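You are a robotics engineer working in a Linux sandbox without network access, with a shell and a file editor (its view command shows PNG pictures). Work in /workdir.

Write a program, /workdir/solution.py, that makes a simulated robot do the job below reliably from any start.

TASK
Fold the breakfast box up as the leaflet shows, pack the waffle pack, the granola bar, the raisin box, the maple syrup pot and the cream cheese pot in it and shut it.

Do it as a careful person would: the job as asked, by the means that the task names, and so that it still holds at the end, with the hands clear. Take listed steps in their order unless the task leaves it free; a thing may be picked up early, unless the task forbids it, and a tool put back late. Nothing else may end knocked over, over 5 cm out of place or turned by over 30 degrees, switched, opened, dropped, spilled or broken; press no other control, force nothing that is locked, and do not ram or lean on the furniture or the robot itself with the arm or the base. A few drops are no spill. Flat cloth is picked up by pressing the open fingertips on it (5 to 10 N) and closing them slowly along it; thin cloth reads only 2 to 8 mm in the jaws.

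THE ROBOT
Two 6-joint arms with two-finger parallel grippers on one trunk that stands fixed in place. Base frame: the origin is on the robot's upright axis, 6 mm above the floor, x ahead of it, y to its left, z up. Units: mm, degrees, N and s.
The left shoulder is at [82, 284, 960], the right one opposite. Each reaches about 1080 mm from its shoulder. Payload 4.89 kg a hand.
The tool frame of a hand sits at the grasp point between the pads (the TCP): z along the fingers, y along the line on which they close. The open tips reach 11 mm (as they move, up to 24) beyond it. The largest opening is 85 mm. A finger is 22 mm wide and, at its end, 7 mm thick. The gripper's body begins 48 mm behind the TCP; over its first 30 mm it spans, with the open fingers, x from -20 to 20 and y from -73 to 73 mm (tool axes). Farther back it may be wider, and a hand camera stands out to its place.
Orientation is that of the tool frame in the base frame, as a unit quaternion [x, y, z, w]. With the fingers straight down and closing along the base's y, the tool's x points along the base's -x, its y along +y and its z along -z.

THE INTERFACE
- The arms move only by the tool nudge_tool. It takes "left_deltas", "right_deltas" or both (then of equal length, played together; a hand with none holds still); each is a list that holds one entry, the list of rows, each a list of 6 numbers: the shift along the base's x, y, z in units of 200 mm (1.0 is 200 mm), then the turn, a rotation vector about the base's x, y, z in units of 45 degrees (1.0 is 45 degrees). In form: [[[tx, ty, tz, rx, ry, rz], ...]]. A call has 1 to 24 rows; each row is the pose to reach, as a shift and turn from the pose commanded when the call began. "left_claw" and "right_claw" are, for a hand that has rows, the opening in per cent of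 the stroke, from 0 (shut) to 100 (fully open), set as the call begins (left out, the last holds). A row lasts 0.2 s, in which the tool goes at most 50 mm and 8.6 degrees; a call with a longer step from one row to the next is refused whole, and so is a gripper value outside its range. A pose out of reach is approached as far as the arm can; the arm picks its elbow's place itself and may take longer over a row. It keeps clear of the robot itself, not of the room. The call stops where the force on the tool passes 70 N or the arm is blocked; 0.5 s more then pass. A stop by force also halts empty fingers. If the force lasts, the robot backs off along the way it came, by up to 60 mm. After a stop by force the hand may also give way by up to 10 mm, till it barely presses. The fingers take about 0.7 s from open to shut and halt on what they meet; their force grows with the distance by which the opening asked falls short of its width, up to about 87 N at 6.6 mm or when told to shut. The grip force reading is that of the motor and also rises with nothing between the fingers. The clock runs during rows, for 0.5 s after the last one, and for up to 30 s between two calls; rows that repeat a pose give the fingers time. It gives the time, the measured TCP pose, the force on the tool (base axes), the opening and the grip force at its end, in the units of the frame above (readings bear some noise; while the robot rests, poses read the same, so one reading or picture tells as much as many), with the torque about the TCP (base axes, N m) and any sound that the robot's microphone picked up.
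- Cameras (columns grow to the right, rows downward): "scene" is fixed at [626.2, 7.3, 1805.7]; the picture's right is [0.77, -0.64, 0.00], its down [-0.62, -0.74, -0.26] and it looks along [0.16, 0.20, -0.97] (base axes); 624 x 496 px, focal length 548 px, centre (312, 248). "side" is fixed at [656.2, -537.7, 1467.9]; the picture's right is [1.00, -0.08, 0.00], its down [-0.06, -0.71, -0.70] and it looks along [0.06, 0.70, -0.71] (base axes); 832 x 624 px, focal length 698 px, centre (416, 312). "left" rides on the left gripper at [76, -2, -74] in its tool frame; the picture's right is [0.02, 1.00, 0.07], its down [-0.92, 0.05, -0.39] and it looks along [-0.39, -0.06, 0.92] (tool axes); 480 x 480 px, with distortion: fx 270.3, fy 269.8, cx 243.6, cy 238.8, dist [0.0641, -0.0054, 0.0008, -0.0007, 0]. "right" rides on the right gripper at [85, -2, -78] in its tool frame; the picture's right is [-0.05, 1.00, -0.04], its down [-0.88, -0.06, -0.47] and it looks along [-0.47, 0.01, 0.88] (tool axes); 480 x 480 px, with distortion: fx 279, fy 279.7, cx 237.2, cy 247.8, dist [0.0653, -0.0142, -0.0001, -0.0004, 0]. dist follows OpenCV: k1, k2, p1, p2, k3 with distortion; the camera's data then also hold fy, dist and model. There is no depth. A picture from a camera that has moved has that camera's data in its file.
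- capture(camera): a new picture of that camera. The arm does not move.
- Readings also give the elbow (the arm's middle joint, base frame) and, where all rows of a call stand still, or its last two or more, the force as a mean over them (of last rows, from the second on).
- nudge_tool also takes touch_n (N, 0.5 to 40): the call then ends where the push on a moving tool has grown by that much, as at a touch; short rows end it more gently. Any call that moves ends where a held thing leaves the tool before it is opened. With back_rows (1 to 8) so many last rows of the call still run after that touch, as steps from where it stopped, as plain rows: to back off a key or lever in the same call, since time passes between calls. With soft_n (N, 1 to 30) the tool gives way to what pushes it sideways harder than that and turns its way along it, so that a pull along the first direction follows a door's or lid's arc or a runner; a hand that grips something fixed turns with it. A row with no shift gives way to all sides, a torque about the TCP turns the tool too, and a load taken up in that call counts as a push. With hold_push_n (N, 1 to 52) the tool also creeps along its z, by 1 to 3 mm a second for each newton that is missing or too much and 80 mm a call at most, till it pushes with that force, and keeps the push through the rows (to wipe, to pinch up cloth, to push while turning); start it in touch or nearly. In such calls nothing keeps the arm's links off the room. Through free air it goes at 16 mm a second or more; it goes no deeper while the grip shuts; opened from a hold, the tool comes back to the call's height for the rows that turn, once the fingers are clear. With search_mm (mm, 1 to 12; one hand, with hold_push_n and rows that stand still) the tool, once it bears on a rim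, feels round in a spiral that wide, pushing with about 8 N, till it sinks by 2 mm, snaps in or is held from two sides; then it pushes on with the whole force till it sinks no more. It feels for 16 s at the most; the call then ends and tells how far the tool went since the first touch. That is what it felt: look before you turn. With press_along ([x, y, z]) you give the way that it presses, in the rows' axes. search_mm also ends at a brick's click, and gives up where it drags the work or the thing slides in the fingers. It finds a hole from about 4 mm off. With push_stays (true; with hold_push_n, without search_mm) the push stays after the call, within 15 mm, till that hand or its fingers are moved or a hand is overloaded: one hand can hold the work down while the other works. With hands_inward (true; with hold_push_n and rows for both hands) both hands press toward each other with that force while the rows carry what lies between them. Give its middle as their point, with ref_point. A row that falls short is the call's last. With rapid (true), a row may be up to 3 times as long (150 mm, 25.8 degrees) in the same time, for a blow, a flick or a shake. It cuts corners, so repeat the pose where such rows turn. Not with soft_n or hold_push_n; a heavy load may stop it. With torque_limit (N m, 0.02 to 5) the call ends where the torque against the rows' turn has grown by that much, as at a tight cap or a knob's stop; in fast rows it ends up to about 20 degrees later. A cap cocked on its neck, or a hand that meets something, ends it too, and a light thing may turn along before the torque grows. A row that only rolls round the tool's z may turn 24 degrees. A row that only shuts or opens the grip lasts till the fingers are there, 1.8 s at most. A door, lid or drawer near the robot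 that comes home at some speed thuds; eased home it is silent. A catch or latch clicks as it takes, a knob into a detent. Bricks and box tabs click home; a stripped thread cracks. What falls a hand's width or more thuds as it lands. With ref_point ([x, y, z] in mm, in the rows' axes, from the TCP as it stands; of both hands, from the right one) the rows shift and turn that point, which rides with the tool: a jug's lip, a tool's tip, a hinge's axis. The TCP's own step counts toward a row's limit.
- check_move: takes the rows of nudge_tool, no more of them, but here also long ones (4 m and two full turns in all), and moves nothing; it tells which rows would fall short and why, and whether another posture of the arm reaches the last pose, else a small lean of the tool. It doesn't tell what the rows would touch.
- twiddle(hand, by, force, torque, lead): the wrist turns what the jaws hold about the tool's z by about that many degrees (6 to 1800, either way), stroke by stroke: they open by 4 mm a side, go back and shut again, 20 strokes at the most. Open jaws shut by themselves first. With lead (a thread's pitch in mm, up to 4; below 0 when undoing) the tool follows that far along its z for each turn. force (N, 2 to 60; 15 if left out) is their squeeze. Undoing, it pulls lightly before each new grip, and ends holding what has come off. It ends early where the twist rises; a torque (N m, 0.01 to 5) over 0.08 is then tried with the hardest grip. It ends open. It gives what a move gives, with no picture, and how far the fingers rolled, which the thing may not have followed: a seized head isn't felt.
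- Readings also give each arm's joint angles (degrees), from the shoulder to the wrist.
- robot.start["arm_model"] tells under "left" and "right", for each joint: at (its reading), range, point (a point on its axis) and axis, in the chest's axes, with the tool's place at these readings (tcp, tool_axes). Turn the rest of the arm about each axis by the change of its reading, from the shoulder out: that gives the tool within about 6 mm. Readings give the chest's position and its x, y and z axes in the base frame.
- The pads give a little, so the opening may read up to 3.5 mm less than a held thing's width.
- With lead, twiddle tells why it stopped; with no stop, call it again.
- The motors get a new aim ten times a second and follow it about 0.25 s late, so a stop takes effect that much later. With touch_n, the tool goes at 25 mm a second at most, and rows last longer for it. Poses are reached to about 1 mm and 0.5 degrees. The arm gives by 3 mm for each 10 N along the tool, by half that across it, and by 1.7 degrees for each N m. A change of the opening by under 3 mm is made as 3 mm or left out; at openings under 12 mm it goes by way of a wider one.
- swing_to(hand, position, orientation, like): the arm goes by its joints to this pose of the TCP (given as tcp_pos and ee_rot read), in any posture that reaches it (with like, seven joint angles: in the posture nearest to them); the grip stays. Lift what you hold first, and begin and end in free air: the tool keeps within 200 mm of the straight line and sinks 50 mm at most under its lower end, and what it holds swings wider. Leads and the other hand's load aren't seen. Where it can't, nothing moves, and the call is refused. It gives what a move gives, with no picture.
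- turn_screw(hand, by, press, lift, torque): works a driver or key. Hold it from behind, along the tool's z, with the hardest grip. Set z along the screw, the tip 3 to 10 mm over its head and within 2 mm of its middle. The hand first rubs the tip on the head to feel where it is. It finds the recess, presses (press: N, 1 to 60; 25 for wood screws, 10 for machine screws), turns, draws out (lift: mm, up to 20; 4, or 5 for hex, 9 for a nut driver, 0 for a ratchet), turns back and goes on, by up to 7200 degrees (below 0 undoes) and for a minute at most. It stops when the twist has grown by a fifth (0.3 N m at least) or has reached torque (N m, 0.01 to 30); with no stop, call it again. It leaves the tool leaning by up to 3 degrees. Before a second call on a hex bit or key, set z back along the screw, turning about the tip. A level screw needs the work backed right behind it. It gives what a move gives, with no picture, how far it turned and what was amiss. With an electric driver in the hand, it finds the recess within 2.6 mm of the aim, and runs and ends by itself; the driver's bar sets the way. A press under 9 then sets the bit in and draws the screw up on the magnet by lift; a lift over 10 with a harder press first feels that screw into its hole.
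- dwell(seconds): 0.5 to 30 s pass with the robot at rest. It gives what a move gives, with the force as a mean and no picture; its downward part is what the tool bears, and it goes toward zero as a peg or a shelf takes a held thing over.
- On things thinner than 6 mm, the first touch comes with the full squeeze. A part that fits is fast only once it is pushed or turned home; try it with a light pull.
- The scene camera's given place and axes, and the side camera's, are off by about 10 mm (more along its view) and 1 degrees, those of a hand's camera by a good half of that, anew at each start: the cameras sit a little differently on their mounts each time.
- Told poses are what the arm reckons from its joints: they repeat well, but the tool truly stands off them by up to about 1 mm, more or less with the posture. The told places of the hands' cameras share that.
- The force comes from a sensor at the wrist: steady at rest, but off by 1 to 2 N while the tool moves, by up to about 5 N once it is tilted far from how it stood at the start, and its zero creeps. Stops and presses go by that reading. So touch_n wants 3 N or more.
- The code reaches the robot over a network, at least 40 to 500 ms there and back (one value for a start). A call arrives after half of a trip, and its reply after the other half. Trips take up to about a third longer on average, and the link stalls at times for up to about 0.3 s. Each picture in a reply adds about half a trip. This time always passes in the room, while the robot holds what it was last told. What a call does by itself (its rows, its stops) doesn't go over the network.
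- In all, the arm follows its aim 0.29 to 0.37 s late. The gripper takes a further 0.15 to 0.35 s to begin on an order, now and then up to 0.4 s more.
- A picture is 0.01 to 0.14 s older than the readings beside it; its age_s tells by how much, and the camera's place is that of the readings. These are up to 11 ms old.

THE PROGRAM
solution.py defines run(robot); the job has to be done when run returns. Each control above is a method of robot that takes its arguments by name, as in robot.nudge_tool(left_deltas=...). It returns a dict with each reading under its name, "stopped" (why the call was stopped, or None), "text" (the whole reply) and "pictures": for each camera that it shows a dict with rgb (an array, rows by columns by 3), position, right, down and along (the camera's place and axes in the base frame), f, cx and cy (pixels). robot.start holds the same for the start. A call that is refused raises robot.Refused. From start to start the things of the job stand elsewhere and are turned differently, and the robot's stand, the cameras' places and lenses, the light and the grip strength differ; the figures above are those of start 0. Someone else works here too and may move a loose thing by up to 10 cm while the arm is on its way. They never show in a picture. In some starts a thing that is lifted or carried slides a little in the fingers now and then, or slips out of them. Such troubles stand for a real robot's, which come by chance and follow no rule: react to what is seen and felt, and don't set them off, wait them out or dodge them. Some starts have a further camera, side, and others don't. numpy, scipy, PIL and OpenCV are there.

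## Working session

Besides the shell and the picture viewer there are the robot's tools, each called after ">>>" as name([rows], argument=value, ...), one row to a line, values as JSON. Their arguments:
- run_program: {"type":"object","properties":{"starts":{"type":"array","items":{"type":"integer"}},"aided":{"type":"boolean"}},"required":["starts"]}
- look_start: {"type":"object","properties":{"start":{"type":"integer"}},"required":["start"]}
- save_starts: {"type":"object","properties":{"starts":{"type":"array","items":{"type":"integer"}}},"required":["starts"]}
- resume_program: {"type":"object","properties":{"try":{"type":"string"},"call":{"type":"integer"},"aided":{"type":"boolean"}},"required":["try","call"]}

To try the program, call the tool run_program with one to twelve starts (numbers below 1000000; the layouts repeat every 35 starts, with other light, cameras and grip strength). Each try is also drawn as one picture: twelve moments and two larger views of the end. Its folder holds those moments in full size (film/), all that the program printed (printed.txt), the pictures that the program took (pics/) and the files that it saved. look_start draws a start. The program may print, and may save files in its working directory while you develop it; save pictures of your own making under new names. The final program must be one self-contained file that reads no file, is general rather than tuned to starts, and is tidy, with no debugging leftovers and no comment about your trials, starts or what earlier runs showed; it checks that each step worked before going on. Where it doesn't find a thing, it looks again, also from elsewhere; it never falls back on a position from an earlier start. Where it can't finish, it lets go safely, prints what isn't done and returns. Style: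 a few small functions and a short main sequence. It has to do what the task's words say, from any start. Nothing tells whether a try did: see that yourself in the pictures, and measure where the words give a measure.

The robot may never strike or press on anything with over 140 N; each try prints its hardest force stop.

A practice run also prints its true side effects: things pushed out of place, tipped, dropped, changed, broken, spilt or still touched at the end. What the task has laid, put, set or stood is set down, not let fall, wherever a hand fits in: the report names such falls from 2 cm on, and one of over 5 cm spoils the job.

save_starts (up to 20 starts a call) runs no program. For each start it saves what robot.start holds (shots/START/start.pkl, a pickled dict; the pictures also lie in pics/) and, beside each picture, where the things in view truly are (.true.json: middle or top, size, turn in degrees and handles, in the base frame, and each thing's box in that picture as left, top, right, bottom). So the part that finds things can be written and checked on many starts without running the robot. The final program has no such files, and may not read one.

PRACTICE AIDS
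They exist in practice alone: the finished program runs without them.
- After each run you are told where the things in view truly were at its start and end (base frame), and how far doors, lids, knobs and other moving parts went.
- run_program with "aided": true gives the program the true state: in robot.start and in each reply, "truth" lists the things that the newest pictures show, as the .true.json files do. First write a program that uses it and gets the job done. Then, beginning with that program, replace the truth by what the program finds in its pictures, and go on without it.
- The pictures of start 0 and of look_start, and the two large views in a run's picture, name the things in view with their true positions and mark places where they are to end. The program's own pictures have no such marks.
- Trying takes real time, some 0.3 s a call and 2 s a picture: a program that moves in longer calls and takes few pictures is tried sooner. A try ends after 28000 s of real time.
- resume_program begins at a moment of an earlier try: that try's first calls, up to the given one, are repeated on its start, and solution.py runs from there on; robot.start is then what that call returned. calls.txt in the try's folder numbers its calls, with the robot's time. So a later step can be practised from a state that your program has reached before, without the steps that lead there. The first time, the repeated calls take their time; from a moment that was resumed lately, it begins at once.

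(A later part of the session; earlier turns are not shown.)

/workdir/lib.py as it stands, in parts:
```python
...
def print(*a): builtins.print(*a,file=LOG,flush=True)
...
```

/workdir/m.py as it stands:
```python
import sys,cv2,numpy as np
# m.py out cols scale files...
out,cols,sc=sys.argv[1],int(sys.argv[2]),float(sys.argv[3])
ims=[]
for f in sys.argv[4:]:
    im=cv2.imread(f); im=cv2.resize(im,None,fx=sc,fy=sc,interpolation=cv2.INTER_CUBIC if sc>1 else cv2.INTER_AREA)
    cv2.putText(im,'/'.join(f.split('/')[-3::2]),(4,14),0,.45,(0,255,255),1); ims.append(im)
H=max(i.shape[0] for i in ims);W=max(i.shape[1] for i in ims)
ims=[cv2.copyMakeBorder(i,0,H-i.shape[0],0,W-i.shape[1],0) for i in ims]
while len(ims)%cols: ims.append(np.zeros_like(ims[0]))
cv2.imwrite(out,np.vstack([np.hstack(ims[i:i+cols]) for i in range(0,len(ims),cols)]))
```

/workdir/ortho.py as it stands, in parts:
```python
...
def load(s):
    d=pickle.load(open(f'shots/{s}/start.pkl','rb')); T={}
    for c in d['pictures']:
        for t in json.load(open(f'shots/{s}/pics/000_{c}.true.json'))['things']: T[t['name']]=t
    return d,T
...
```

>>> run_program(starts=[0], aided=true)

```text
start 0: the program ran to its end; ended at 131 s after 52 calls; force stops 0; side effects: bb box is still touched; picture: runs/013_start0/film.png
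truly, at the start (base frame, mm): breakfast box middle [710.0, 246.0, 736.0], turned 6.0 degrees; waffle pack middle [809.0, -193.0, 744.0], turned 14.0 degrees; breakfast box inside top [709.0, 248.0, 737.0], turned 6.0 degrees; granola bar middle [861.0, -39.0, 743.0], turned 70.0 degrees; raisin box middle [667.0, -111.0, 744.0], turned 52.0 degrees; maple syrup pot middle [768.0, -60.0, 743.0], turned -18.0 degrees; cream cheese pot middle [1035.0, 48.0, 743.0], turned -37.0 degrees; breakfast box back wall middle [698.0, 364.0, 736.0], turned to -0.0 degrees (shut 90.0, open 0.0); breakfast box lid middle [687.0, 477.0, 736.0], turned to 0.0 degrees (shut 90.0, open 0.0); breakfast box left back ear middle [571.0, 351.0, 736.0], turned to 0.0 degrees (shut 90.0, open 0.0); breakfast box left lid wing middle [570.0, 469.0, 736.0], turned to 0.0 degrees (shut 90.0, open 0.0); breakfast box right back ear middle [826.0, 376.0, 736.0], turned to 0.0 degrees (shut 90.0, open 0.0); breakfast box right lid wing middle [804.0, 491.0, 736.0], turned to 0.0 degrees (shut 90.0, open 0.0); breakfast box left side middle [582.0, 234.0, 736.0], turned to 0.0 degrees (shut 90.0, open 0.0); breakfast box lid flap middle [677.0, 585.0, 736.0], turned to 0.0 degrees (shut 90.0, open 0.0); breakfast box right side middle [837.0, 259.0, 736.0], turned to 0.0 degrees (shut 90.0, open 0.0)
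truly, at the end (base frame, mm): breakfast box middle [716.0, 247.0, 736.0], turned 5.0 degrees; waffle pack middle [809.0, -193.0, 744.0], turned 14.0 degrees; breakfast box inside top [716.0, 249.0, 737.0], turned 5.0 degrees; granola bar middle [861.0, -39.0, 743.0], turned 70.0 degrees; raisin box middle [667.0, -111.0, 744.0], turned 52.0 degrees; maple syrup pot middle [768.0, -60.0, 743.0], turned -18.0 degrees; cream cheese pot middle [1035.0, 48.0, 743.0], turned -37.0 degrees; breakfast box back wall middle [706.0, 365.0, 736.0], turned to 0.0 degrees (shut 90.0, open 0.0); breakfast box left front ear middle [598.0, 119.0, 740.0], turned to 0.1 degrees (shut 90.0, open 0.0); breakfast box wall top middle [728.0, 99.0, 736.0], turned to 1.0 degrees (shut 90.0, open 0.0); breakfast box inner wall middle [731.0, 70.0, 737.0], turned to 1.2 degrees (shut 90.0, open 0.0); breakfast box front wall middle [726.0, 129.0, 736.0], turned to 0.0 degrees (shut 90.0, open 0.0); breakfast box left back ear middle [579.0, 354.0, 740.0], turned to -0.1 degrees (shut 90.0, open 0.0); breakfast box right back ear middle [834.0, 375.0, 736.0], turned to 0.1 degrees (shut 90.0, open 0.0); breakfast box left side middle [588.0, 236.0, 740.0], turned to 9.3 degrees (shut 90.0, open 0.0); breakfast box right side middle [844.0, 258.0, 736.0], turned to 0.0 degrees (shut 90.0, open 0.0)
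truly, parts that move: breakfast box back wall turns from 90 (shut) to 0 (open) degrees: -0 at the start, -2.1 to 0.1 on the way, 0 at the end; breakfast box lid turns from 90 (shut) to 0 (open) degrees: 0 at the start, 0 to 0 on the way, 0 at the end; breakfast box left back ear turns from 90 (shut) to 0 (open) degrees: 0 at the start, -0.1 to 0 on the way, -0.1 at the end; breakfast box left lid wing turns from 90 (shut) to 0 (open) degrees: 0 at the start, 0 to 0 on the way, 0 at the end; breakfast box right back ear turns from 90 (shut) to 0 (open) degrees: 0 at the start, 0 to 0.2 on the way, 0.1 at the end; breakfast box right lid wing turns from 90 (shut) to 0 (open) degrees: 0 at the start, 0 to 0 on the way, -0 at the end; breakfast box left side turns from 90 (shut) to 0 (open) degrees: 0 at the start, 0 to 30.3 on the way, 9.3 at the end; breakfast box lid flap turns from 90 (shut) to 0 (open) degrees: 0 at the start, 0 to 0 on the way, 0 at the end
```

```bash
cd /workdir && R=$(ls -d runs/* | tail -1); cat $R/log.txt | sed 's/\.0,/,/g'; python3 m.py v/a.png 3 .75 $(ls $R/pics/*side.png | tail -3)
```

```text
hold [   0.1 -174.5    2.4] e[ 0.1  0.4 14.4] F[-8.  -5.3 28.5] g85.8/3.7 | [710, 246, 736.0] 6.0 0 
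down [-159.9   20.4   -0.6] e[0.1 0.3 0.4] F[ 0.4 -0.3  0.3] g85.0/0.0 | [710, 246, 736.0] 6.0 0 
push [-153.3   20.9   -1.5] e[-2.8  0.3  0.3] F[-8.4  0.4  2.1] g85.8/0.9 | [711, 247, 736.0] 5.0 0 
arc [-138.6   21.5   36.3] e[-3.   0.9 -0.7] F[-9.4  4.4 -0.5] g85.8/0.8 | [718, 247, 744.0] 4.0 4 BW=-2 FW=1 IW=1 LS=30 rfe=1 WT=1
off [-165.2   20.2    4.2] e[-0.2  0.3  0.2] F[ 0.4 -0.6  0.2] g85.0/0.0 | [718, 247, 736.0] 4.0 0 LS=9 rfe=1
fold [-68.9  20.2  27.9] e[-0.1  0.2  0. ] F[-0.2 -0.2  0.1] g85.0/0.0 | [718, 247, 736.0] 4.0 0 LS=9 rfe=1
rel [-125.    20.    79.7] e[-0.1 -0.  -0.2] F[ 0.1  0.  -1. ] g85.0/0.1 | [718, 247, 736.0] 4.0 0 LS=9 rfe=1
down [159.8  20.3   0.1] e[-0.2  0.4  1. ] F[-0.4 -0.4  0.9] g85.0/0.2 | [718, 247, 736.0] 4.0 0 rfe=1
push [152.9  20.8   0.1] e[2.2 1.  1.7] F[6.6 1.3 0.9] g85.0/0.5 | [717, 247, 736.0] 4.0 0 rfe=1
arc [135.2  20.3  36.9] e[-0.5  0.3  0.2] F[ 0.1 -0.2 -0.4] g85.0/0.1 | [714, 247, 736.0] 5.0 0 LS=9 rfe=1
off [164.5  19.8   4.6] e[-0.7 -0.2  0.4] F[ 0.4 -0.3  0.2] g85.0/0.0 | [714, 247, 736.0] 5.0 0 LS=9 rfe=1
fold [68.7 20.2 28.2] e[-0.2  0.2  0.1] F[ 0.1 -0.2  0. ] g85.0/0.1 | [714, 247, 736.0] 5.0 0 LS=9 rfe=1
rel [125.1  20.   79.7] e[ 0.1  0.1 -0.4] F[ 0.  -0.5 -0.4] g85.0/0.2 | [714, 247, 736.0] 5.0 0 LS=9 rfe=1
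ear [127.9 122.4  38.2] e[0.2 0.  0.2] F[ 0.2 -0.4  0. ] g0.0/66.8 | [714, 247, 736.0] 5.0 0 rfe=1
ear90 [ 70.4 102.4  38.2] e[-0.1  0.2  0.2] F[ 0.3 -0.1 -0.5] g0.0/67.2 | [714, 247, 736.0] 5.0 0 rfe=1
ear155 [82.2 58.4 38.3] e[ 0.1 -0.1  0.3] F[ 0.2  0.4 -0.2] g0.0/67.0 | [714, 247, 736.0] 5.0 0 rfe=1
ear rel [68.  81.7 90.1] e[-0.4 -0.1  0.1] F[ 0.3  0.  -0.9] g0.0/67.0 | [714, 247, 736.0] 5.0 0 rfe=1
ear [-128.1  122.5   38.4] e[-0.4  0.   0.4] F[ 0.3 -0.5  0.2] g0.0/67.1 | [714, 247, 736.0] 5.0 0 LS=9 rfe=1
ear90 [-70.7 101.8  37.6] e[-0.2 -0.5 -0.4] F[-0.4  0.1 -0.3] g0.0/67.4 | [714, 247, 736.0] 5.0 0 LS=9 rfe=1
ear155 [-82.   58.6  37.9] e[ 0.3  0.  -0.1] F[ 0.4  0.  -0.4] g0.0/66.8 | [714, 247, 736.0] 5.0 0 LS=9 rfe=1
ear rel [-68.4  82.   90.1] e[-0.1  0.3  0.1] F[ 0.  -0.5 -0.1] g0.0/67.1 | [714, 247, 736.0] 5.0 0 LS=9 rfe=1
hold [-0.2 59.7  2.3] e[-0.1 -0.3 14.3] F[-11.9   0.7  34. ] g85.8/3.8 | [714, 247, 736.0] 5.0 0 LS=9 rfe=1
ear [ 127.9 -122.5   38.5] e[ 0.2 -0.1  0.5] F[0.6 0.2 0.7] g0.0/69.8 | [714, 247, 736.0] 5.0 0 LS=9 rfe=1
ear90 [  71.1 -102.6   38.1] e[ 0.6 -0.3  0.1] F[ 1.1 -0.7 -0.1] g0.0/69.6 | [715, 247, 736.0] 5.0 0 LS=9 rfe=1
ear155 [ 82.2 -58.3  37.7] e[-0.1  0.3 -0.3] F[0.5 0.1 0.1] g0.0/69.5 | [715, 247, 736.0] 5.0 0 LS=9 rfe=1
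ear rel [ 68.2 -82.1  89.6] e[-0.1 -0.3 -0.4] F[ 1.5 -0.3 -0.4] g0.0/69.4 | [715, 247, 736.0] 5.0 0 LS=9 rfe=1
ear [-127.8 -122.2   37.5] e[-0.1  0.1 -0.5] F[0.8 0.3 0.2] g0.0/68.9 | [715, 247, 736.0] 5.0 0 LS=9
ear90 [ -70.4 -102.5   37.7] e[ 0.1 -0.4 -0.3] F[ 0.7 -0.5  0.3] g0.0/68.6 | [715, 247, 736.0] 5.0 0 LS=9
ear155 [-81.7 -58.4  37.3] e[ 0.4  0.1 -0.7] F[ 0.6 -0.6  0.3] g0.0/69.5 | [715, 247, 736.0] 5.0 0 LS=9
ear rel [-68.8 -81.9  89.6] e[-0.5 -0.2 -0.4] F[0.2 0.4 0. ] g0.0/69.3 | [715, 247, 736.0] 5.0 0 LS=9
down [-106.6 -186.2    0.1] e[0.4 0.4 0.9] F[0.3 0.5 3.5] g85.0/1.0 | [715, 247, 736.0] 5.0 0 LS=9
push [ -96.  -186.3    0.2] e[-0.9  0.3  1.3] F[-4.4 -0.6  6. ] g85.8/2.4 | [715, 247, 736.0] 5.0 0 LS=9
rub [ -95.2 -185.5   15.2] e[-0.2  0.  -1. ] F[-1.8  0.6 -2.2] g85.0/0.3 | [716, 247, 736.0] 5.0 0 FW=8 IW=1 LS=9 WT=2
rub [ -94.5 -174.7   46.8] e[ 0.5  0.2 -0.7] F[0.3 0.  0.3] g85.0/0.0 | [716, 247, 736.0] 5.0 0 IW=1 LS=9 WT=1
rub [ -94.7 -153.6   73.2] e[0.3 0.4 0. ] F[ 0.7 -0.2 -0.1] g85.0/0.0 | [716, 247, 736.0] 5.0 0 IW=1 LS=9 WT=1
off [-115.  -154.3   72.9] e[ 0.  -0.3 -0.3] F[0.6 0.4 0.3] g85.0/0.0 | [716, 247, 736.0] 5.0 0 IW=1 LS=9 WT=1
```

```bash
cd /workdir
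cat > vis0.py <<'E'
import numpy as np,cv2,json
def loadpic(f):
    p=json.load(open(f[:-4]+'.json')); p={k:(np.array(v) if isinstance(v,list) else v) for k,v in p.items()}
    p['rgb']=cv2.imread(f)[:,:,::-1].copy(); return p
def project(p,P):
    d=P-p['position']; w=d@p['along']; x=d@p['right']/w; y=d@p['down']/w
    k1,k2,p1,p2,k3=p.get('dist',np.zeros(5)); r=x*x+y*y; k=1+r*(k1+r*(k2+r*k3))
    return np.stack([(x*k+2*p1*x*y+p2*(r+2*x*x))*p['f']+p['cx'],(y*k+p1*(r+2*y*y)+2*p2*x*y)*p.get('fy',p['f'])+p['cy']],-1)
E
cat > t1.py <<'E'
from vis0 import *
from scipy.optimize import least_squares
from scipy.spatial.transform import Rotation as Rot
# hand-picked crease points (montage px /1.3)
C={'013':[((404,114),(-98.5,317.8)),((408,427),(98.5,317.8)),((116,131),(-100,144.6)),((118,118),(-103.5,146.8))],
'015':[((887-624,42),(-154.5,88.2)),((919-624,527),(154.5,88.2)),((989-624,143),(-100,144.6)),((991-624,130),(-103.5,146.8)),((1001-624,458),(103.5,146.8))]}
ims=[]
for n,(y0,y1) in (('017',(-215,-40)),('015',(60,220)),('013',(220,375))):
    p=loadpic(f'runs/003_start0/pics/{n}_left.png')
    xs=np.arange(-170,170,.25);ys=np.arange(y0,y1,.25)
    G=np.stack(list(np.meshgrid(xs,ys,indexing='ij'))+[np.full((len(xs),len(ys)),3.)],-1)
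    P=G@Rot.from_euler('z',5.7,degrees=True).as_matrix().T+[710,246.3,734.1]
    uv=project(p,P).astype('f'); im=cv2.remap(p['rgb'][:,:,::-1].copy(),uv[...,0],uv[...,1],cv2.INTER_CUBIC)
    for y in range(-220,380,20):
        if y0<=y<y1:
            u=(y-y0)*4; cv2.putText(im,str(y),(u,12),0,.4,(0,0,255),1)
            for x in range(-160,170,20): cv2.circle(im,(u,(x+170)*4),1,(0,0,255),-1)
    for x in range(-160,170,20): cv2.putText(im,str(x),(0,(x+170)*4),0,.4,(0,0,255),1)
    ims.append(np.vstack([im[:540],im[-540:]]))
cv2.imwrite('v/a.png',np.hstack(ims))
E
python3 t1.py
```

```text
(no output)
```

View /workdir/v/a.png

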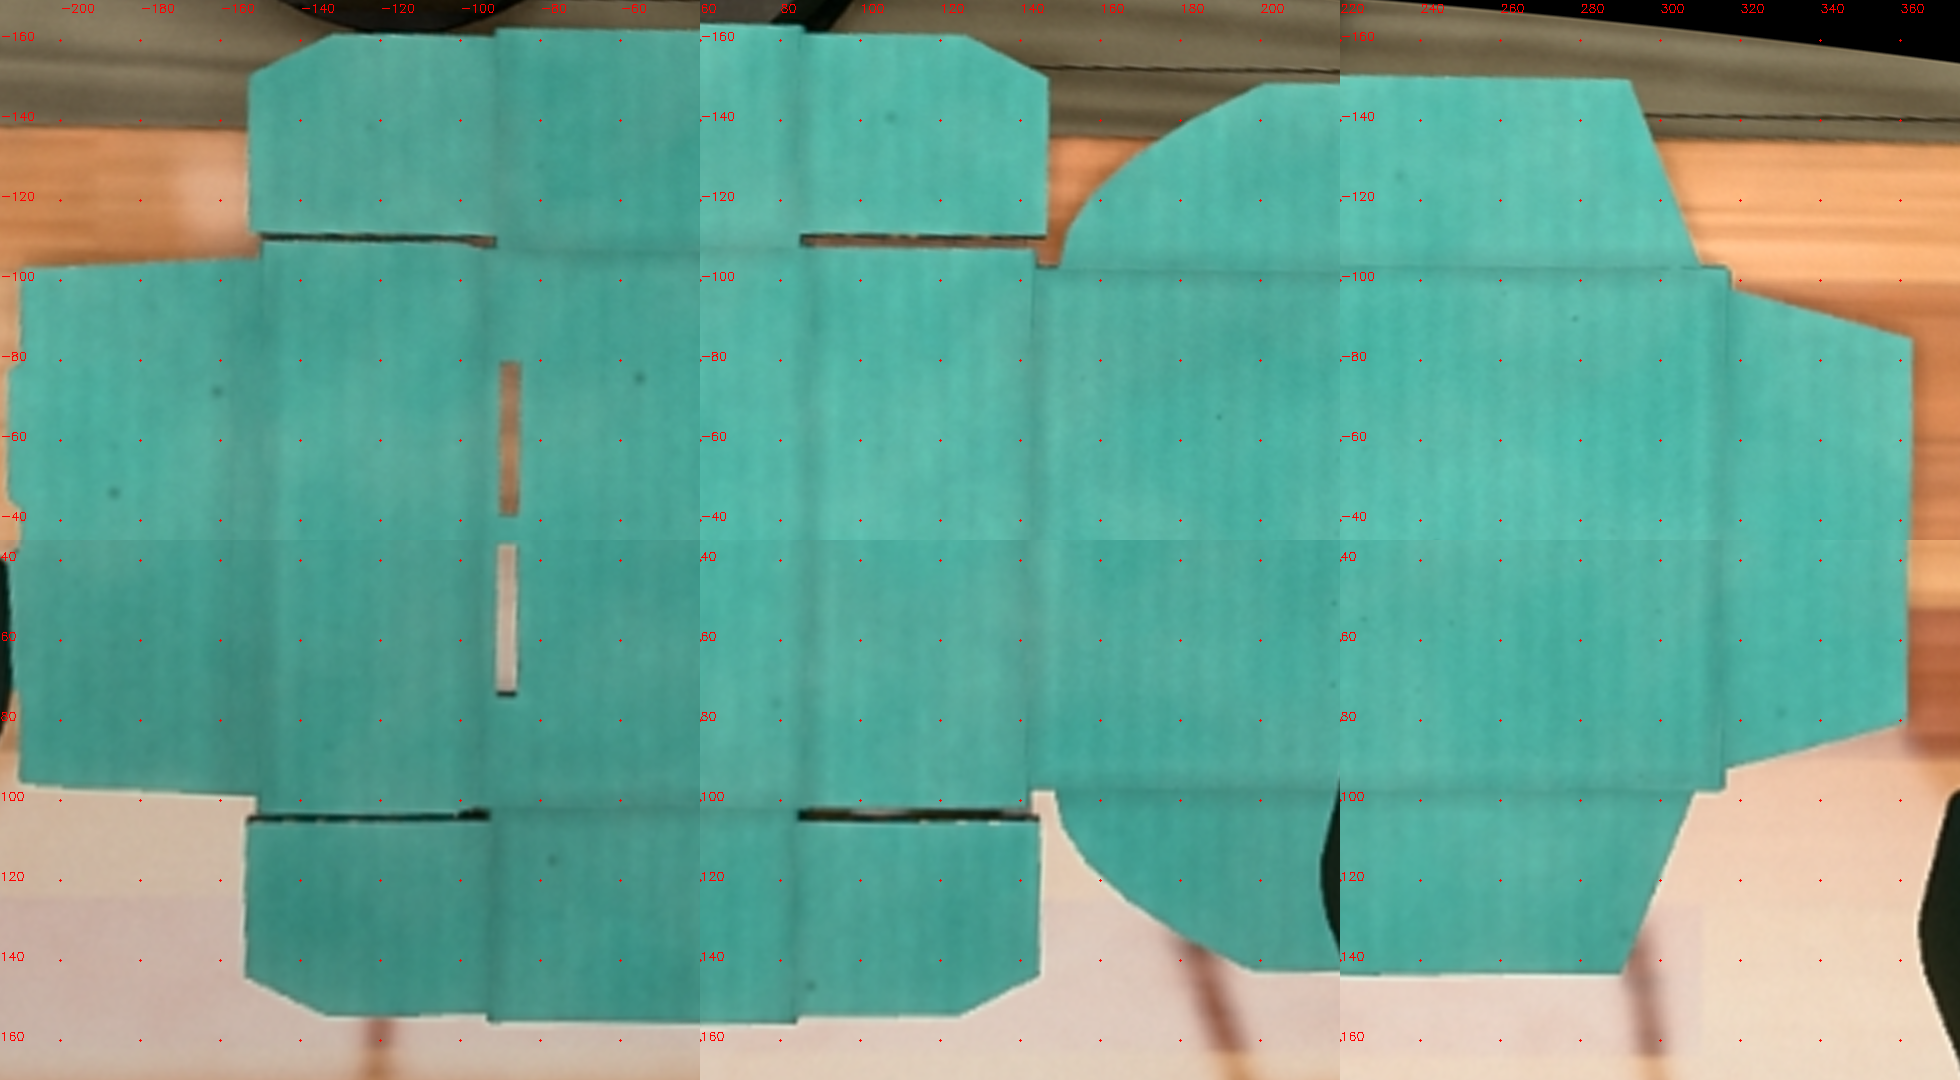

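```bash
cd /workdir && ls && cat lib.py lib2.py e3.py e5.py
```

```text
e1.py
e2.py
e3.py
e4.py
e5.py
lib.py
lib2.py
m.py
mont.py
mont2.py
ortho.py
parts.py
pics
runs
shots
solution.py
start0
t1.py
v
vis0.py
import numpy as np, json, cv2
from scipy.spatial.transform import Rotation as Rot, Slerp
np.set_printoptions(precision=1,suppress=True,linewidth=200)
V=lambda *a: np.array(a,float)
def unit(v): return np.asarray(v,float)/np.linalg.norm(v)
def turn(axis,deg): return Rot.from_rotvec(unit(axis)*np.radians(deg))
X,Y,Z=np.eye(3)
def facing(z,y):
    z=unit(z); y=unit(y-z*np.dot(y,z)); return Rot.from_matrix(np.c_[np.cross(y,z),y,z])
def reach(gap): return 24.3-57.15+np.sqrt(57.15**2-(gap/2-5.7)**2)
SH={'back wall':'BW','lid':'LID','left back ear':'lbe','left lid wing':'lw','right back ear':'rbe','right lid wing':'rw','left side':'LS','lid flap':'flap','right side':'RS','left front ear':'lfe','right front ear':'rfe','front wall':'FW','wall top':'WT','inner wall':'IW'}
import builtins
LOG=open('log.txt','w')
def print(*a): builtins.print(*a,file=LOG,flush=True)
class Bot:
    def __init__(s,robot):
        s.robot=robot; s.r=robot.start; s.T={}
        s.cmd={h:s.pose(h) for h in ('left','right')}
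        s.note(s.r)
    def note(s,r):
        s.r={**s.r,**r}
        s.now={t['name']:t for t in r.get('truth',[])}
        s.T.update(s.now)
    def pose(s,h): return np.array(s.r[h+'_tcp_pos']),Rot.from_quat(s.r[h+'_ee_rot'])
    def force(s,h): return np.array(s.r[h+'_contact_force'])
    def gap(s,h): return s.r[h+'_finger_gap']
    def cap(s,c):
        r=s.robot.capture(camera=c); s.note(r); return r['pictures'][c]
    def frame(s):
        b=s.T['breakfast box']; c=np.array(b['centre']); 
        return V(c[0],c[1],c[2]-1.5),turn(Z,b['yaw'])
    def log(s,tag,h='left'):
        b=s.T.get('breakfast box',{})
        a=' '.join(f"{SH[n[14:]]}={t['now']:.0f}" for n,t in sorted(s.now.items()) if 'now' in t and abs(t['now'])>.5)
        extra=[l for l in s.r['text'].split('\n') if not l.startswith(('time','left','right','chest'))]
        print(f"{tag} e{s.pose(h)[0]-s.cmd[h][0]} F{s.force(h)} g{s.gap(h)}/{s.r[h+'_grip_force']} | {b.get('centre')} {b.get('yaw')} {b.get('tilt')} {a}",*[e[:90] for e in extra])
    def rows(s,h,poses,gap=None,**kw):
        for i in range(0,len(poses),24):
            part=poses[i:i+24]; p0,R0=s.cmd[h]
            rows=[list((p-p0)/200)+list((R*R0.inv()).as_rotvec(degrees=True)/45) for p,R in part]
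            a={h+'_deltas':[rows]}
            if gap is not None and i==0: a[h+'_claw']=float(np.clip(gap/.85,0,100))
            s.note(s.robot.nudge_tool(**a,**kw))
            s.cmd[h]=part[-1]
            if s.r['stopped'] or 'hold_push_n' in kw or 'soft_n' in kw:
                s.cmd[h]=s.pose(h)
            if np.linalg.norm(s.pose(h)[0]-s.cmd[h][0])>2.5+np.linalg.norm(s.force(h))*.7:
                print('SHORT',h,s.pose(h)[0]-s.cmd[h][0],s.r[h+'_joint angles'],[l for l in s.r['text'].split('\n') if not l.startswith(('time','left_','right_','chest'))]); s.cmd[h]=s.pose(h)
            if s.r['stopped']: return False
        return True
    def path(s,h,way,step=45,deg=8,gap=None,**kw):
        poses=[]; p0,R0=s.cmd[h]
        for p,R in way:
            R=R0 if R is None else R; p=np.asarray(p,float)
            w=(R*R0.inv()).as_rotvec()
            n=int(max(np.linalg.norm(p-p0)/step,np.degrees(np.linalg.norm(w))/deg))+1
            poses+=[(p0+(p-p0)*k/n,Rot.from_rotvec(w*k/n)*R0) for k in range(1,n+1)]
            p0,R0=p,R
        return s.rows(h,poses,gap,**kw)
    def go(s,h,p,R=None,**kw): return s.path(h,[(p,R)],**kw)
    def by(s,h,d,**kw): return s.go(h,s.cmd[h][0]+d,**kw)
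    def grip(s,h,gap): return s.rows(h,[s.cmd[h]],gap)
DOWN=Rot.from_quat([0,1,0,0])
PIV={'back wall':(0,91.5),'front wall':(0,-91.5),'left side':(-101.5,0),'right side':(101.5,0)}
def pad(g,s): return V(0,s*g/2,reach(g))
T0=V(0,0,24)
AX=facing(-Z,X)   # closing along x, camera +y
AXN=facing(-Z,-X) # camera -y
rx=lambda a: turn(X,a); ry=lambda a: turn(Y,a); rz=lambda a: turn(Z,a)
class Job(Bot):
    def loc(s,z=None):
        bx=s.T['breakfast box']; A=[(0,0)];P=[bx['centre'][:2]]
        for n,p in PIV.items():
            t=s.now.get('breakfast box '+n)
            if t: A.append(p);P.append(t['pivot'][:2])
        A=np.array(A,float)@[1,1j];P=np.array(P)@[1,1j]
        w=((P-P.mean())*np.conj(A-A.mean())).sum()+4000*np.exp(1j*np.radians(bx['yaw'])); w/=abs(w); c=P.mean()-w*A.mean()
        if z is not None: s.z=z
        s.c=V(c.real,c.imag,s.z); s.B=turn(Z,np.degrees(np.angle(w)))
    def at(s,pt,R,off=T0):
        R=s.B*R; return s.c+s.B.apply(np.array(pt,float))-R.apply(off),R
    def tip(s,h,off=T0):
        p,R=s.pose(h); return s.B.inv().apply(p+R.apply(off)-s.c)
    def mv(s,h,off,*way,tag=None,**kw):
        ok=s.path(h,[s.at(p,R,off) for p,R in way],**kw)
        if tag: s.log(f'{tag} {s.tip(h,off)}',h)
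        return ok
    def wait(s,t): s.note(s.robot.dwell(seconds=t))
def cs(a): return np.cos(np.radians(a)),np.sin(np.radians(a))
def run(robot):
    b=Bot(robot); h='left'
    c,B=V(710,246.3,734.1),turn(Z,5.7)
    W=lambda *p: c+B.apply(p)
    def at(pt,R,off): # tool point off placed at box point pt
        R=B*R; return W(*pt)-R.apply(off),R
    def lean(a): return turn(Y,-a)*facing(-Z,X)   # a>0: hand leans to -x
    def tip(h,off):
        p,R=b.pose(h); return B.inv().apply(p+R.apply(off)-c)
    T0=V(0,0,24); E=V(0,42.5,reach(85))
    RH=facing(V(.5,.55,-1),V(1,1,0))
    b.go(h,*at((160,0,60),lean(-3),E),gap=85); b.log('above')
    b.path('right',[at((-60,-10,100),RH,T0),at((-60,-10,20),RH,T0)],gap=0)
    b.go('right',*at((-60,-10,-7),RH,T0)); b.log('hold','right'); print(tip('right',T0))
    b.go(h,*at((160,0,-1),lean(-3),E)); b.log('down'); print(tip(h,E))
    b.go(h,*at((150.5,0,-2),lean(-3),E),step=3); b.log('push'); print(tip(h,E))
    def arc(a,r,n): a=np.radians(a); return (101.5+r*np.cos(a)-n*np.sin(a),0,1.5+r*np.sin(a)+n*np.cos(a))
    a0=0
    for a in (5,10,15,20,25,30,35,40,45):
        b.rows(h,[at(arc(t,49,-1.8),lean(-3+t*.3),E) for t in np.linspace(a0,a,3)[1:]]); a0=a; b.log(f'{a} {tip(h,E)}')
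    b.go(h,*at((165,0,40),lean(-3),E)); b.log('off')
    b.go(h,*at((165,0,3),lean(-10),E)); b.log('low')
    b.path(h,[at((150,0,3),lean(-10),E),at((130,0,22),lean(-10),E)],step=6); b.log('in')
    b.cap('side')
    for a in (60,80,100,120,140):
        b.path(h,[at(arc(t,42,-1.5),lean(-5),E) for t in np.linspace(50,a,8)]); b.log(f'{a} {tip(h,E)}')
        b.path(h,[at(arc(t,42,-1.5),lean(-5),E) for t in np.linspace(a,40,8)]); b.log(f'   rel')
    b.note(robot.dwell(seconds=10)); b.log('10s')
    b.note(robot.dwell(seconds=30)); b.log('30s')
    b.cap('side')
def side(b,s):
    h='left'; E=pad(85,s)
    def arc(a,r,n): c,sn=cs(a); return (s*(101.5+r*c-n*sn),20,1.5+r*sn+n*c)
    L=lambda a: ry(s*a)*AX
    b.mv(h,E,((s*160,20,80),L(3)),((s*160,20,8),L(3)),gap=85)
    b.mv(h,E,((s*160,20,-1),L(3)),tag='down')
    b.mv(h,E,((s*150.5,20,-2),L(3)),step=3,tag='push')
    b.mv(h,E,*[(arc(t,49,-1.8),L(3-.3*t)) for t in np.linspace(2,48,16)],tag='arc')
    b.mv(h,E,((s*165,20,40),L(3)),((s*165,20,4),L(15)),tag='off')
    b.mv(h,E,*[(arc(t,np.interp(t,[5,45,70],[52,47,42]),-1.5),L(np.interp(t,[50,100],[15,3]))) for t in np.linspace(5,143,20)],tag='fold')
    b.wait(6)
    b.mv(h,E,(arc(120,48,-1.5),L(3)),(arc(90,48,-1.5),L(3)),(arc(65,48,-1.5),L(3)),((s*125,20,80),L(3)),tag='rel')
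def ear(b,h,s,e,R):
    def arc(a,r=38):
        c,sn=cs(a); n=4*abs(c)+11*abs(sn)+3
        return (s*(108.5-r*sn+n*c),e*(88.2+r*c+n*sn),38)
    p=arc(-15)
    b.mv(h,T0,((p[0],p[1],85),R),(p,R),gap=0,tag='ear')
    b.mv(h,T0,*[(arc(t),R) for t in np.linspace(0,90,7)],tag='ear90')
    b.mv(h,T0,*[(arc(t),R) for t in np.linspace(100,155,5)],tag='ear155')
    b.wait(6)
    p=arc(120)
    b.mv(h,T0,(p,R),((p[0],p[1],90),R),tag='ear rel')
def run(robot):
    b=Job(robot); b.loc(734.1)
    M=pad(85,0)
    b.mv('right',M,((0,-175,100),AXN),((0,-175,12),AXN),gap=85)
    b.mv('right',M,((0,-175,-12),AXN),step=10,tag='hold')
    side(b,-1); b.loc(); side(b,1); b.loc()
    ear(b,'left',1,1,AX); ear(b,'left',-1,1,AX); b.cap('side')
    b.mv('left',M,((0,60,100),AX),gap=85); b.mv('left',M,((0,60,12),AX))
    b.mv('left',M,((0,60,-12),AX),step=10,tag='hold')
    b.mv('right',M,((0,-175,90),AXN)); b.loc()
    ear(b,'right',1,-1,ry(-10)*rx(10)*AXN); ear(b,'right',-1,-1,AXN); b.cap('side')
    h='right'; E=pad(85,1)
    def arc(a,x,r=95,n=-1.8): c,sn=cs(a); return (x,-(91.5+r*c-n*sn),1.5+r*sn+n*c)
    L=lambda a: ry(-a)*AXN
    b.mv(h,E,((-107,-186.5,80),L(3)),((-107,-186.5,8),L(3)),gap=85)
    b.mv(h,E,((-107,-186.5,-1),L(3)),tag='down')
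    b.mv(h,E,((-95,-186.5,-1.5),L(3)),step=3,tag='push')
    for a in (10,30,50):
        b.mv(h,E,*[(arc(t,-95),L(3+.25*t)) for t in np.linspace(max(2,a-18),a,6)],tag='rub')
    b.mv(h,E,(arc(50,-115),L(15)),tag='off')
    b.cap('side')
```

View /workdir/start0/pics/000_side.png

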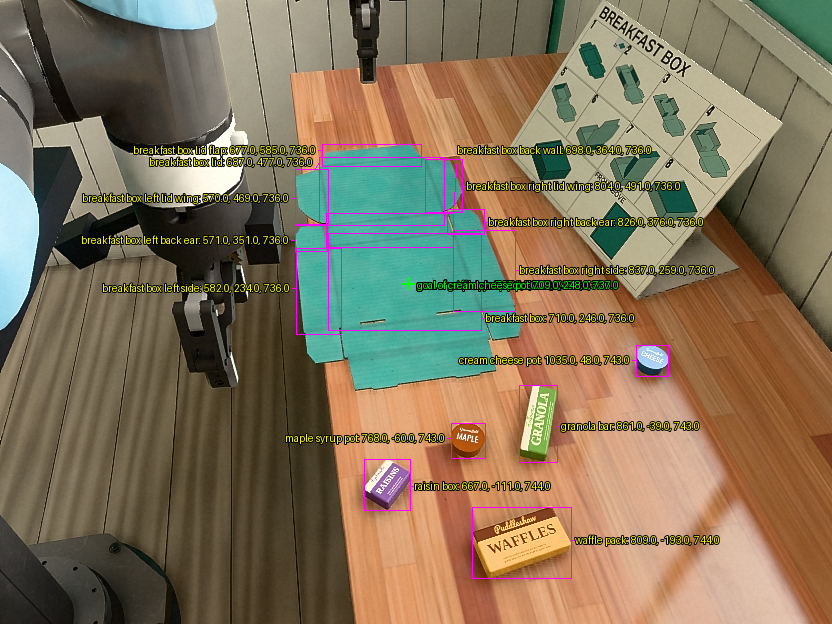

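```bash
cd /workdir && cat ortho.py vis0.py && python3 -c "
from ortho import *
st,T=load(17)
for t in (T if isinstance(T,list) else T.values()): print({k:v for k,v in t.items() if k not in('box',)})
" | cut -c1-330
```

```text
import pickle,cv2,numpy as np,json,os
def load(s):
    d=pickle.load(open(f'shots/{s}/start.pkl','rb')); T={}
    for c in d['pictures']:
        for t in json.load(open(f'shots/{s}/pics/000_{c}.true.json'))['things']: T[t['name']]=t
    return d,T
if __name__=='__main__':
  ims=[]
  for s in range(35):
    d,T=load(s); p=d['pictures']['scene']; z=T['breakfast box']['centre'][2]
    xs=np.arange(1250,450,-4.);ys=np.arange(750,-550,-4.)
    P=np.stack(list(np.meshgrid(xs,ys,indexing='ij'))+[np.full((len(xs),len(ys)),z)],-1)-p['position']
    w=P@p['along'];u=P@p['right']/w*p['f']+p['cx'];v=P@p['down']/w*p['f']+p['cy']
    im=cv2.remap(p['rgb'][:,:,::-1],u.astype('f'),v.astype('f'),1)
    for y0 in (420,-420): cv2.circle(im,(int((750-y0)/4),int((1250-60)/4)),225,(255,255,255),1)
    cv2.putText(im,str(s),(5,20),0,.7,(0,255,255),2); ims.append(im)
  ims.append(ims[0]*0)
  cv2.imwrite('v/a.png',np.vstack([np.hstack(ims[i:i+6]) for i in range(0,36,6)]))
  for s in (0,35,70,2,37,72,107,14,49,84,33,68,103,1001,1002,1003,1004,1005,1006,1007,1008,1009,1010,1011):
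    d,T=load(s); print(s,s%35,list(d['pictures']),T['breakfast box']['centre'],T['breakfast box']['yaw'],T['breakfast box']['size'],T['waffle pack']['centre'],T['waffle pack']['size'])
import numpy as np,cv2,json
def loadpic(f):
    p=json.load(open(f[:-4]+'.json')); p={k:(np.array(v) if isinstance(v,list) else v) for k,v in p.items()}
    p['rgb']=cv2.imread(f)[:,:,::-1].copy(); return p
def project(p,P):
    d=P-p['position']; w=d@p['along']; x=d@p['right']/w; y=d@p['down']/w
    k1,k2,p1,p2,k3=p.get('dist',np.zeros(5)); r=x*x+y*y; k=1+r*(k1+r*(k2+r*k3))
    return np.stack([(x*k+2*p1*x*y+p2*(r+2*x*x))*p['f']+p['cx'],(y*k+p1*(r+2*y*y)+2*p2*x*y)*p.get('fy',p['f'])+p['cy']],-1)
{'name': 'breakfast box', 'centre': [798.0, 22.0, 733.0], 'size': [203.0, 183.0, 3.0], 'yaw': 4.0, 'tilt': 0, 'foot_top_z': [731.0, 734.0]}
{'name': 'waffle pack', 'centre': [866.0, -249.0, 742.0], 'size': [95.0, 47.0, 21.0], 'yaw': 87.0, 'tilt': 0, 'foot_top_z': [731.0, 752.0]}
{'name': 'breakfast box inside', 'top': [798.0, 24.0, 734.0], 'size': [176.0, 146.0], 'yaw': 4.0}
{'name': 'granola bar', 'centre': [818.0, -433.0, 740.0], 'size': [107.0, 34.0, 17.0], 'yaw': 79.0, 'tilt': 0, 'foot_top_z': [731.0, 748.0]}
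{'name': 'raisin box', 'centre': [942.0, -179.0, 740.0], 'size': [50.0, 36.0, 17.0], 'yaw': -24.0, 'tilt': 0, 'foot_top_z': [731.0, 749.0]}
{'name': 'maple syrup pot', 'centre': [800.0, -205.0, 741.0], 'size': [41.0, 41.0, 18.0], 'yaw': 82.0, 'tilt': 0, 'foot_top_z': [731.0, 750.0]}
{'name': 'cream cheese pot', 'centre': [944.0, -423.0, 741.0], 'size': [41.0, 41.0, 18.0], 'yaw': -17.0, 'tilt': 0, 'foot_top_z': [731.0, 750.0]}
{'name': 'breakfast box left back ear', 'centre': [662.0, 130.0, 733.0], 'handles': [[671.0, 153.0, 733.0]], 'moves': 'turns', 'axis': [1.0, 0.07, 0.0], 'pivot': [663.0, 101.0, 733.0], 'now': 0.0, 'shut_open': [90.0, 0.0]}
{'name': 'breakfast box left side', 'centre': [671.0, 13.0, 733.0], 'moves': 'turns', 'axis': [-0.07, 1.0, 0.0], 'pivot': [697.0, 15.0, 733.0], 'now': 0.0, 'shut_open': [90.0, 0.0]}
{'name': 'breakfast box left lid wing', 'centre': [664.0, 248.0, 733.0], 'handles': [[646.0, 259.0, 733.0]], 'moves': 'turns', 'axis': [-0.07, 1.0, 0.0], 'pivot': [685.0, 246.0, 733.0], 'now': 0.0, 'shut_open': [90.0, 0.0]}
{'name': 'breakfast box back wall', 'centre': [790.0, 140.0, 733.0], 'moves': 'turns', 'axis': [1.0, 0.07, 0.0], 'pivot': [792.0, 114.0, 733.0], 'now': -0.0, 'shut_open': [90.0, 0.0]}
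{'name': 'breakfast box left front ear', 'centre': [680.0, -104.0, 733.0], 'handles': [[692.0, -126.0, 733.0]], 'moves': 'turns', 'axis': [-1.0, -0.07, 0.0], 'pivot': [677.0, -75.0, 733.0], 'now': -0.0, 'shut_open': [90.0, 0.0]}
{'name': 'breakfast box lid', 'centre': [781.0, 253.0, 733.0], 'moves': 'turns', 'axis': [1.0, 0.07, 0.0], 'pivot': [788.0, 166.0, 733.0], 'now': 0.0, 'shut_open': [90.0, 0.0]}
{'name': 'breakfast box front wall', 'centre': [807.0, -96.0, 733.0], 'moves': 'turns', 'axis': [-1.0, -0.07, 0.0], 'pivot': [805.0, -69.0, 733.0], 'now': -0.0, 'shut_open': [90.0, 0.0]}
{'name': 'breakfast box wall top', 'centre': [809.0, -126.0, 733.0], 'moves': 'turns', 'axis': [-1.0, -0.07, 0.0], 'pivot': [809.0, -122.0, 733.0], 'now': -0.0, 'shut_open': [90.0, 0.0]}
{'name': 'breakfast box lid flap', 'centre': [773.0, 361.0, 733.0], 'handles': [[772.0, 376.0, 733.0]], 'moves': 'turns', 'axis': [1.0, 0.07, 0.0], 'pivot': [775.0, 339.0, 733.0], 'now': 0.0, 'shut_open': [90.0, 0.0]}
```

```bash
cd /workdir && python3 - <<'E'
from ortho import *
ims=[]
for s in range(35):
    d,T=load(s); p=d['pictures']['scene']; z=T['breakfast box']['centre'][2]
    xs=np.arange(1250,450,-4.);ys=np.arange(750,-650,-4.)
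    P=np.stack(list(np.meshgrid(xs,ys,indexing='ij'))+[np.full((len(xs),len(ys)),z)],-1)-p['position']
    w=P@p['along'];u=P@p['right']/w*p['f']+p['cx'];v=P@p['down']/w*p['f']+p['cy']
    im=cv2.remap(p['rgb'][:,:,::-1],u.astype('f'),v.astype('f'),1)
    for y0 in (420,-420): cv2.circle(im,(int((750-y0)/4),int((1250-60)/4)),230,(255,255,255),1)
    cv2.putText(im,str(s),(5,20),0,.7,(0,255,255),2); ims.append(im)
ims.append(ims[0]*0)
cv2.imwrite('v/a.png',np.vstack([np.hstack(ims[i:i+5]) for i in range(0,35,5)]))
E
```

```text
(no output)
```

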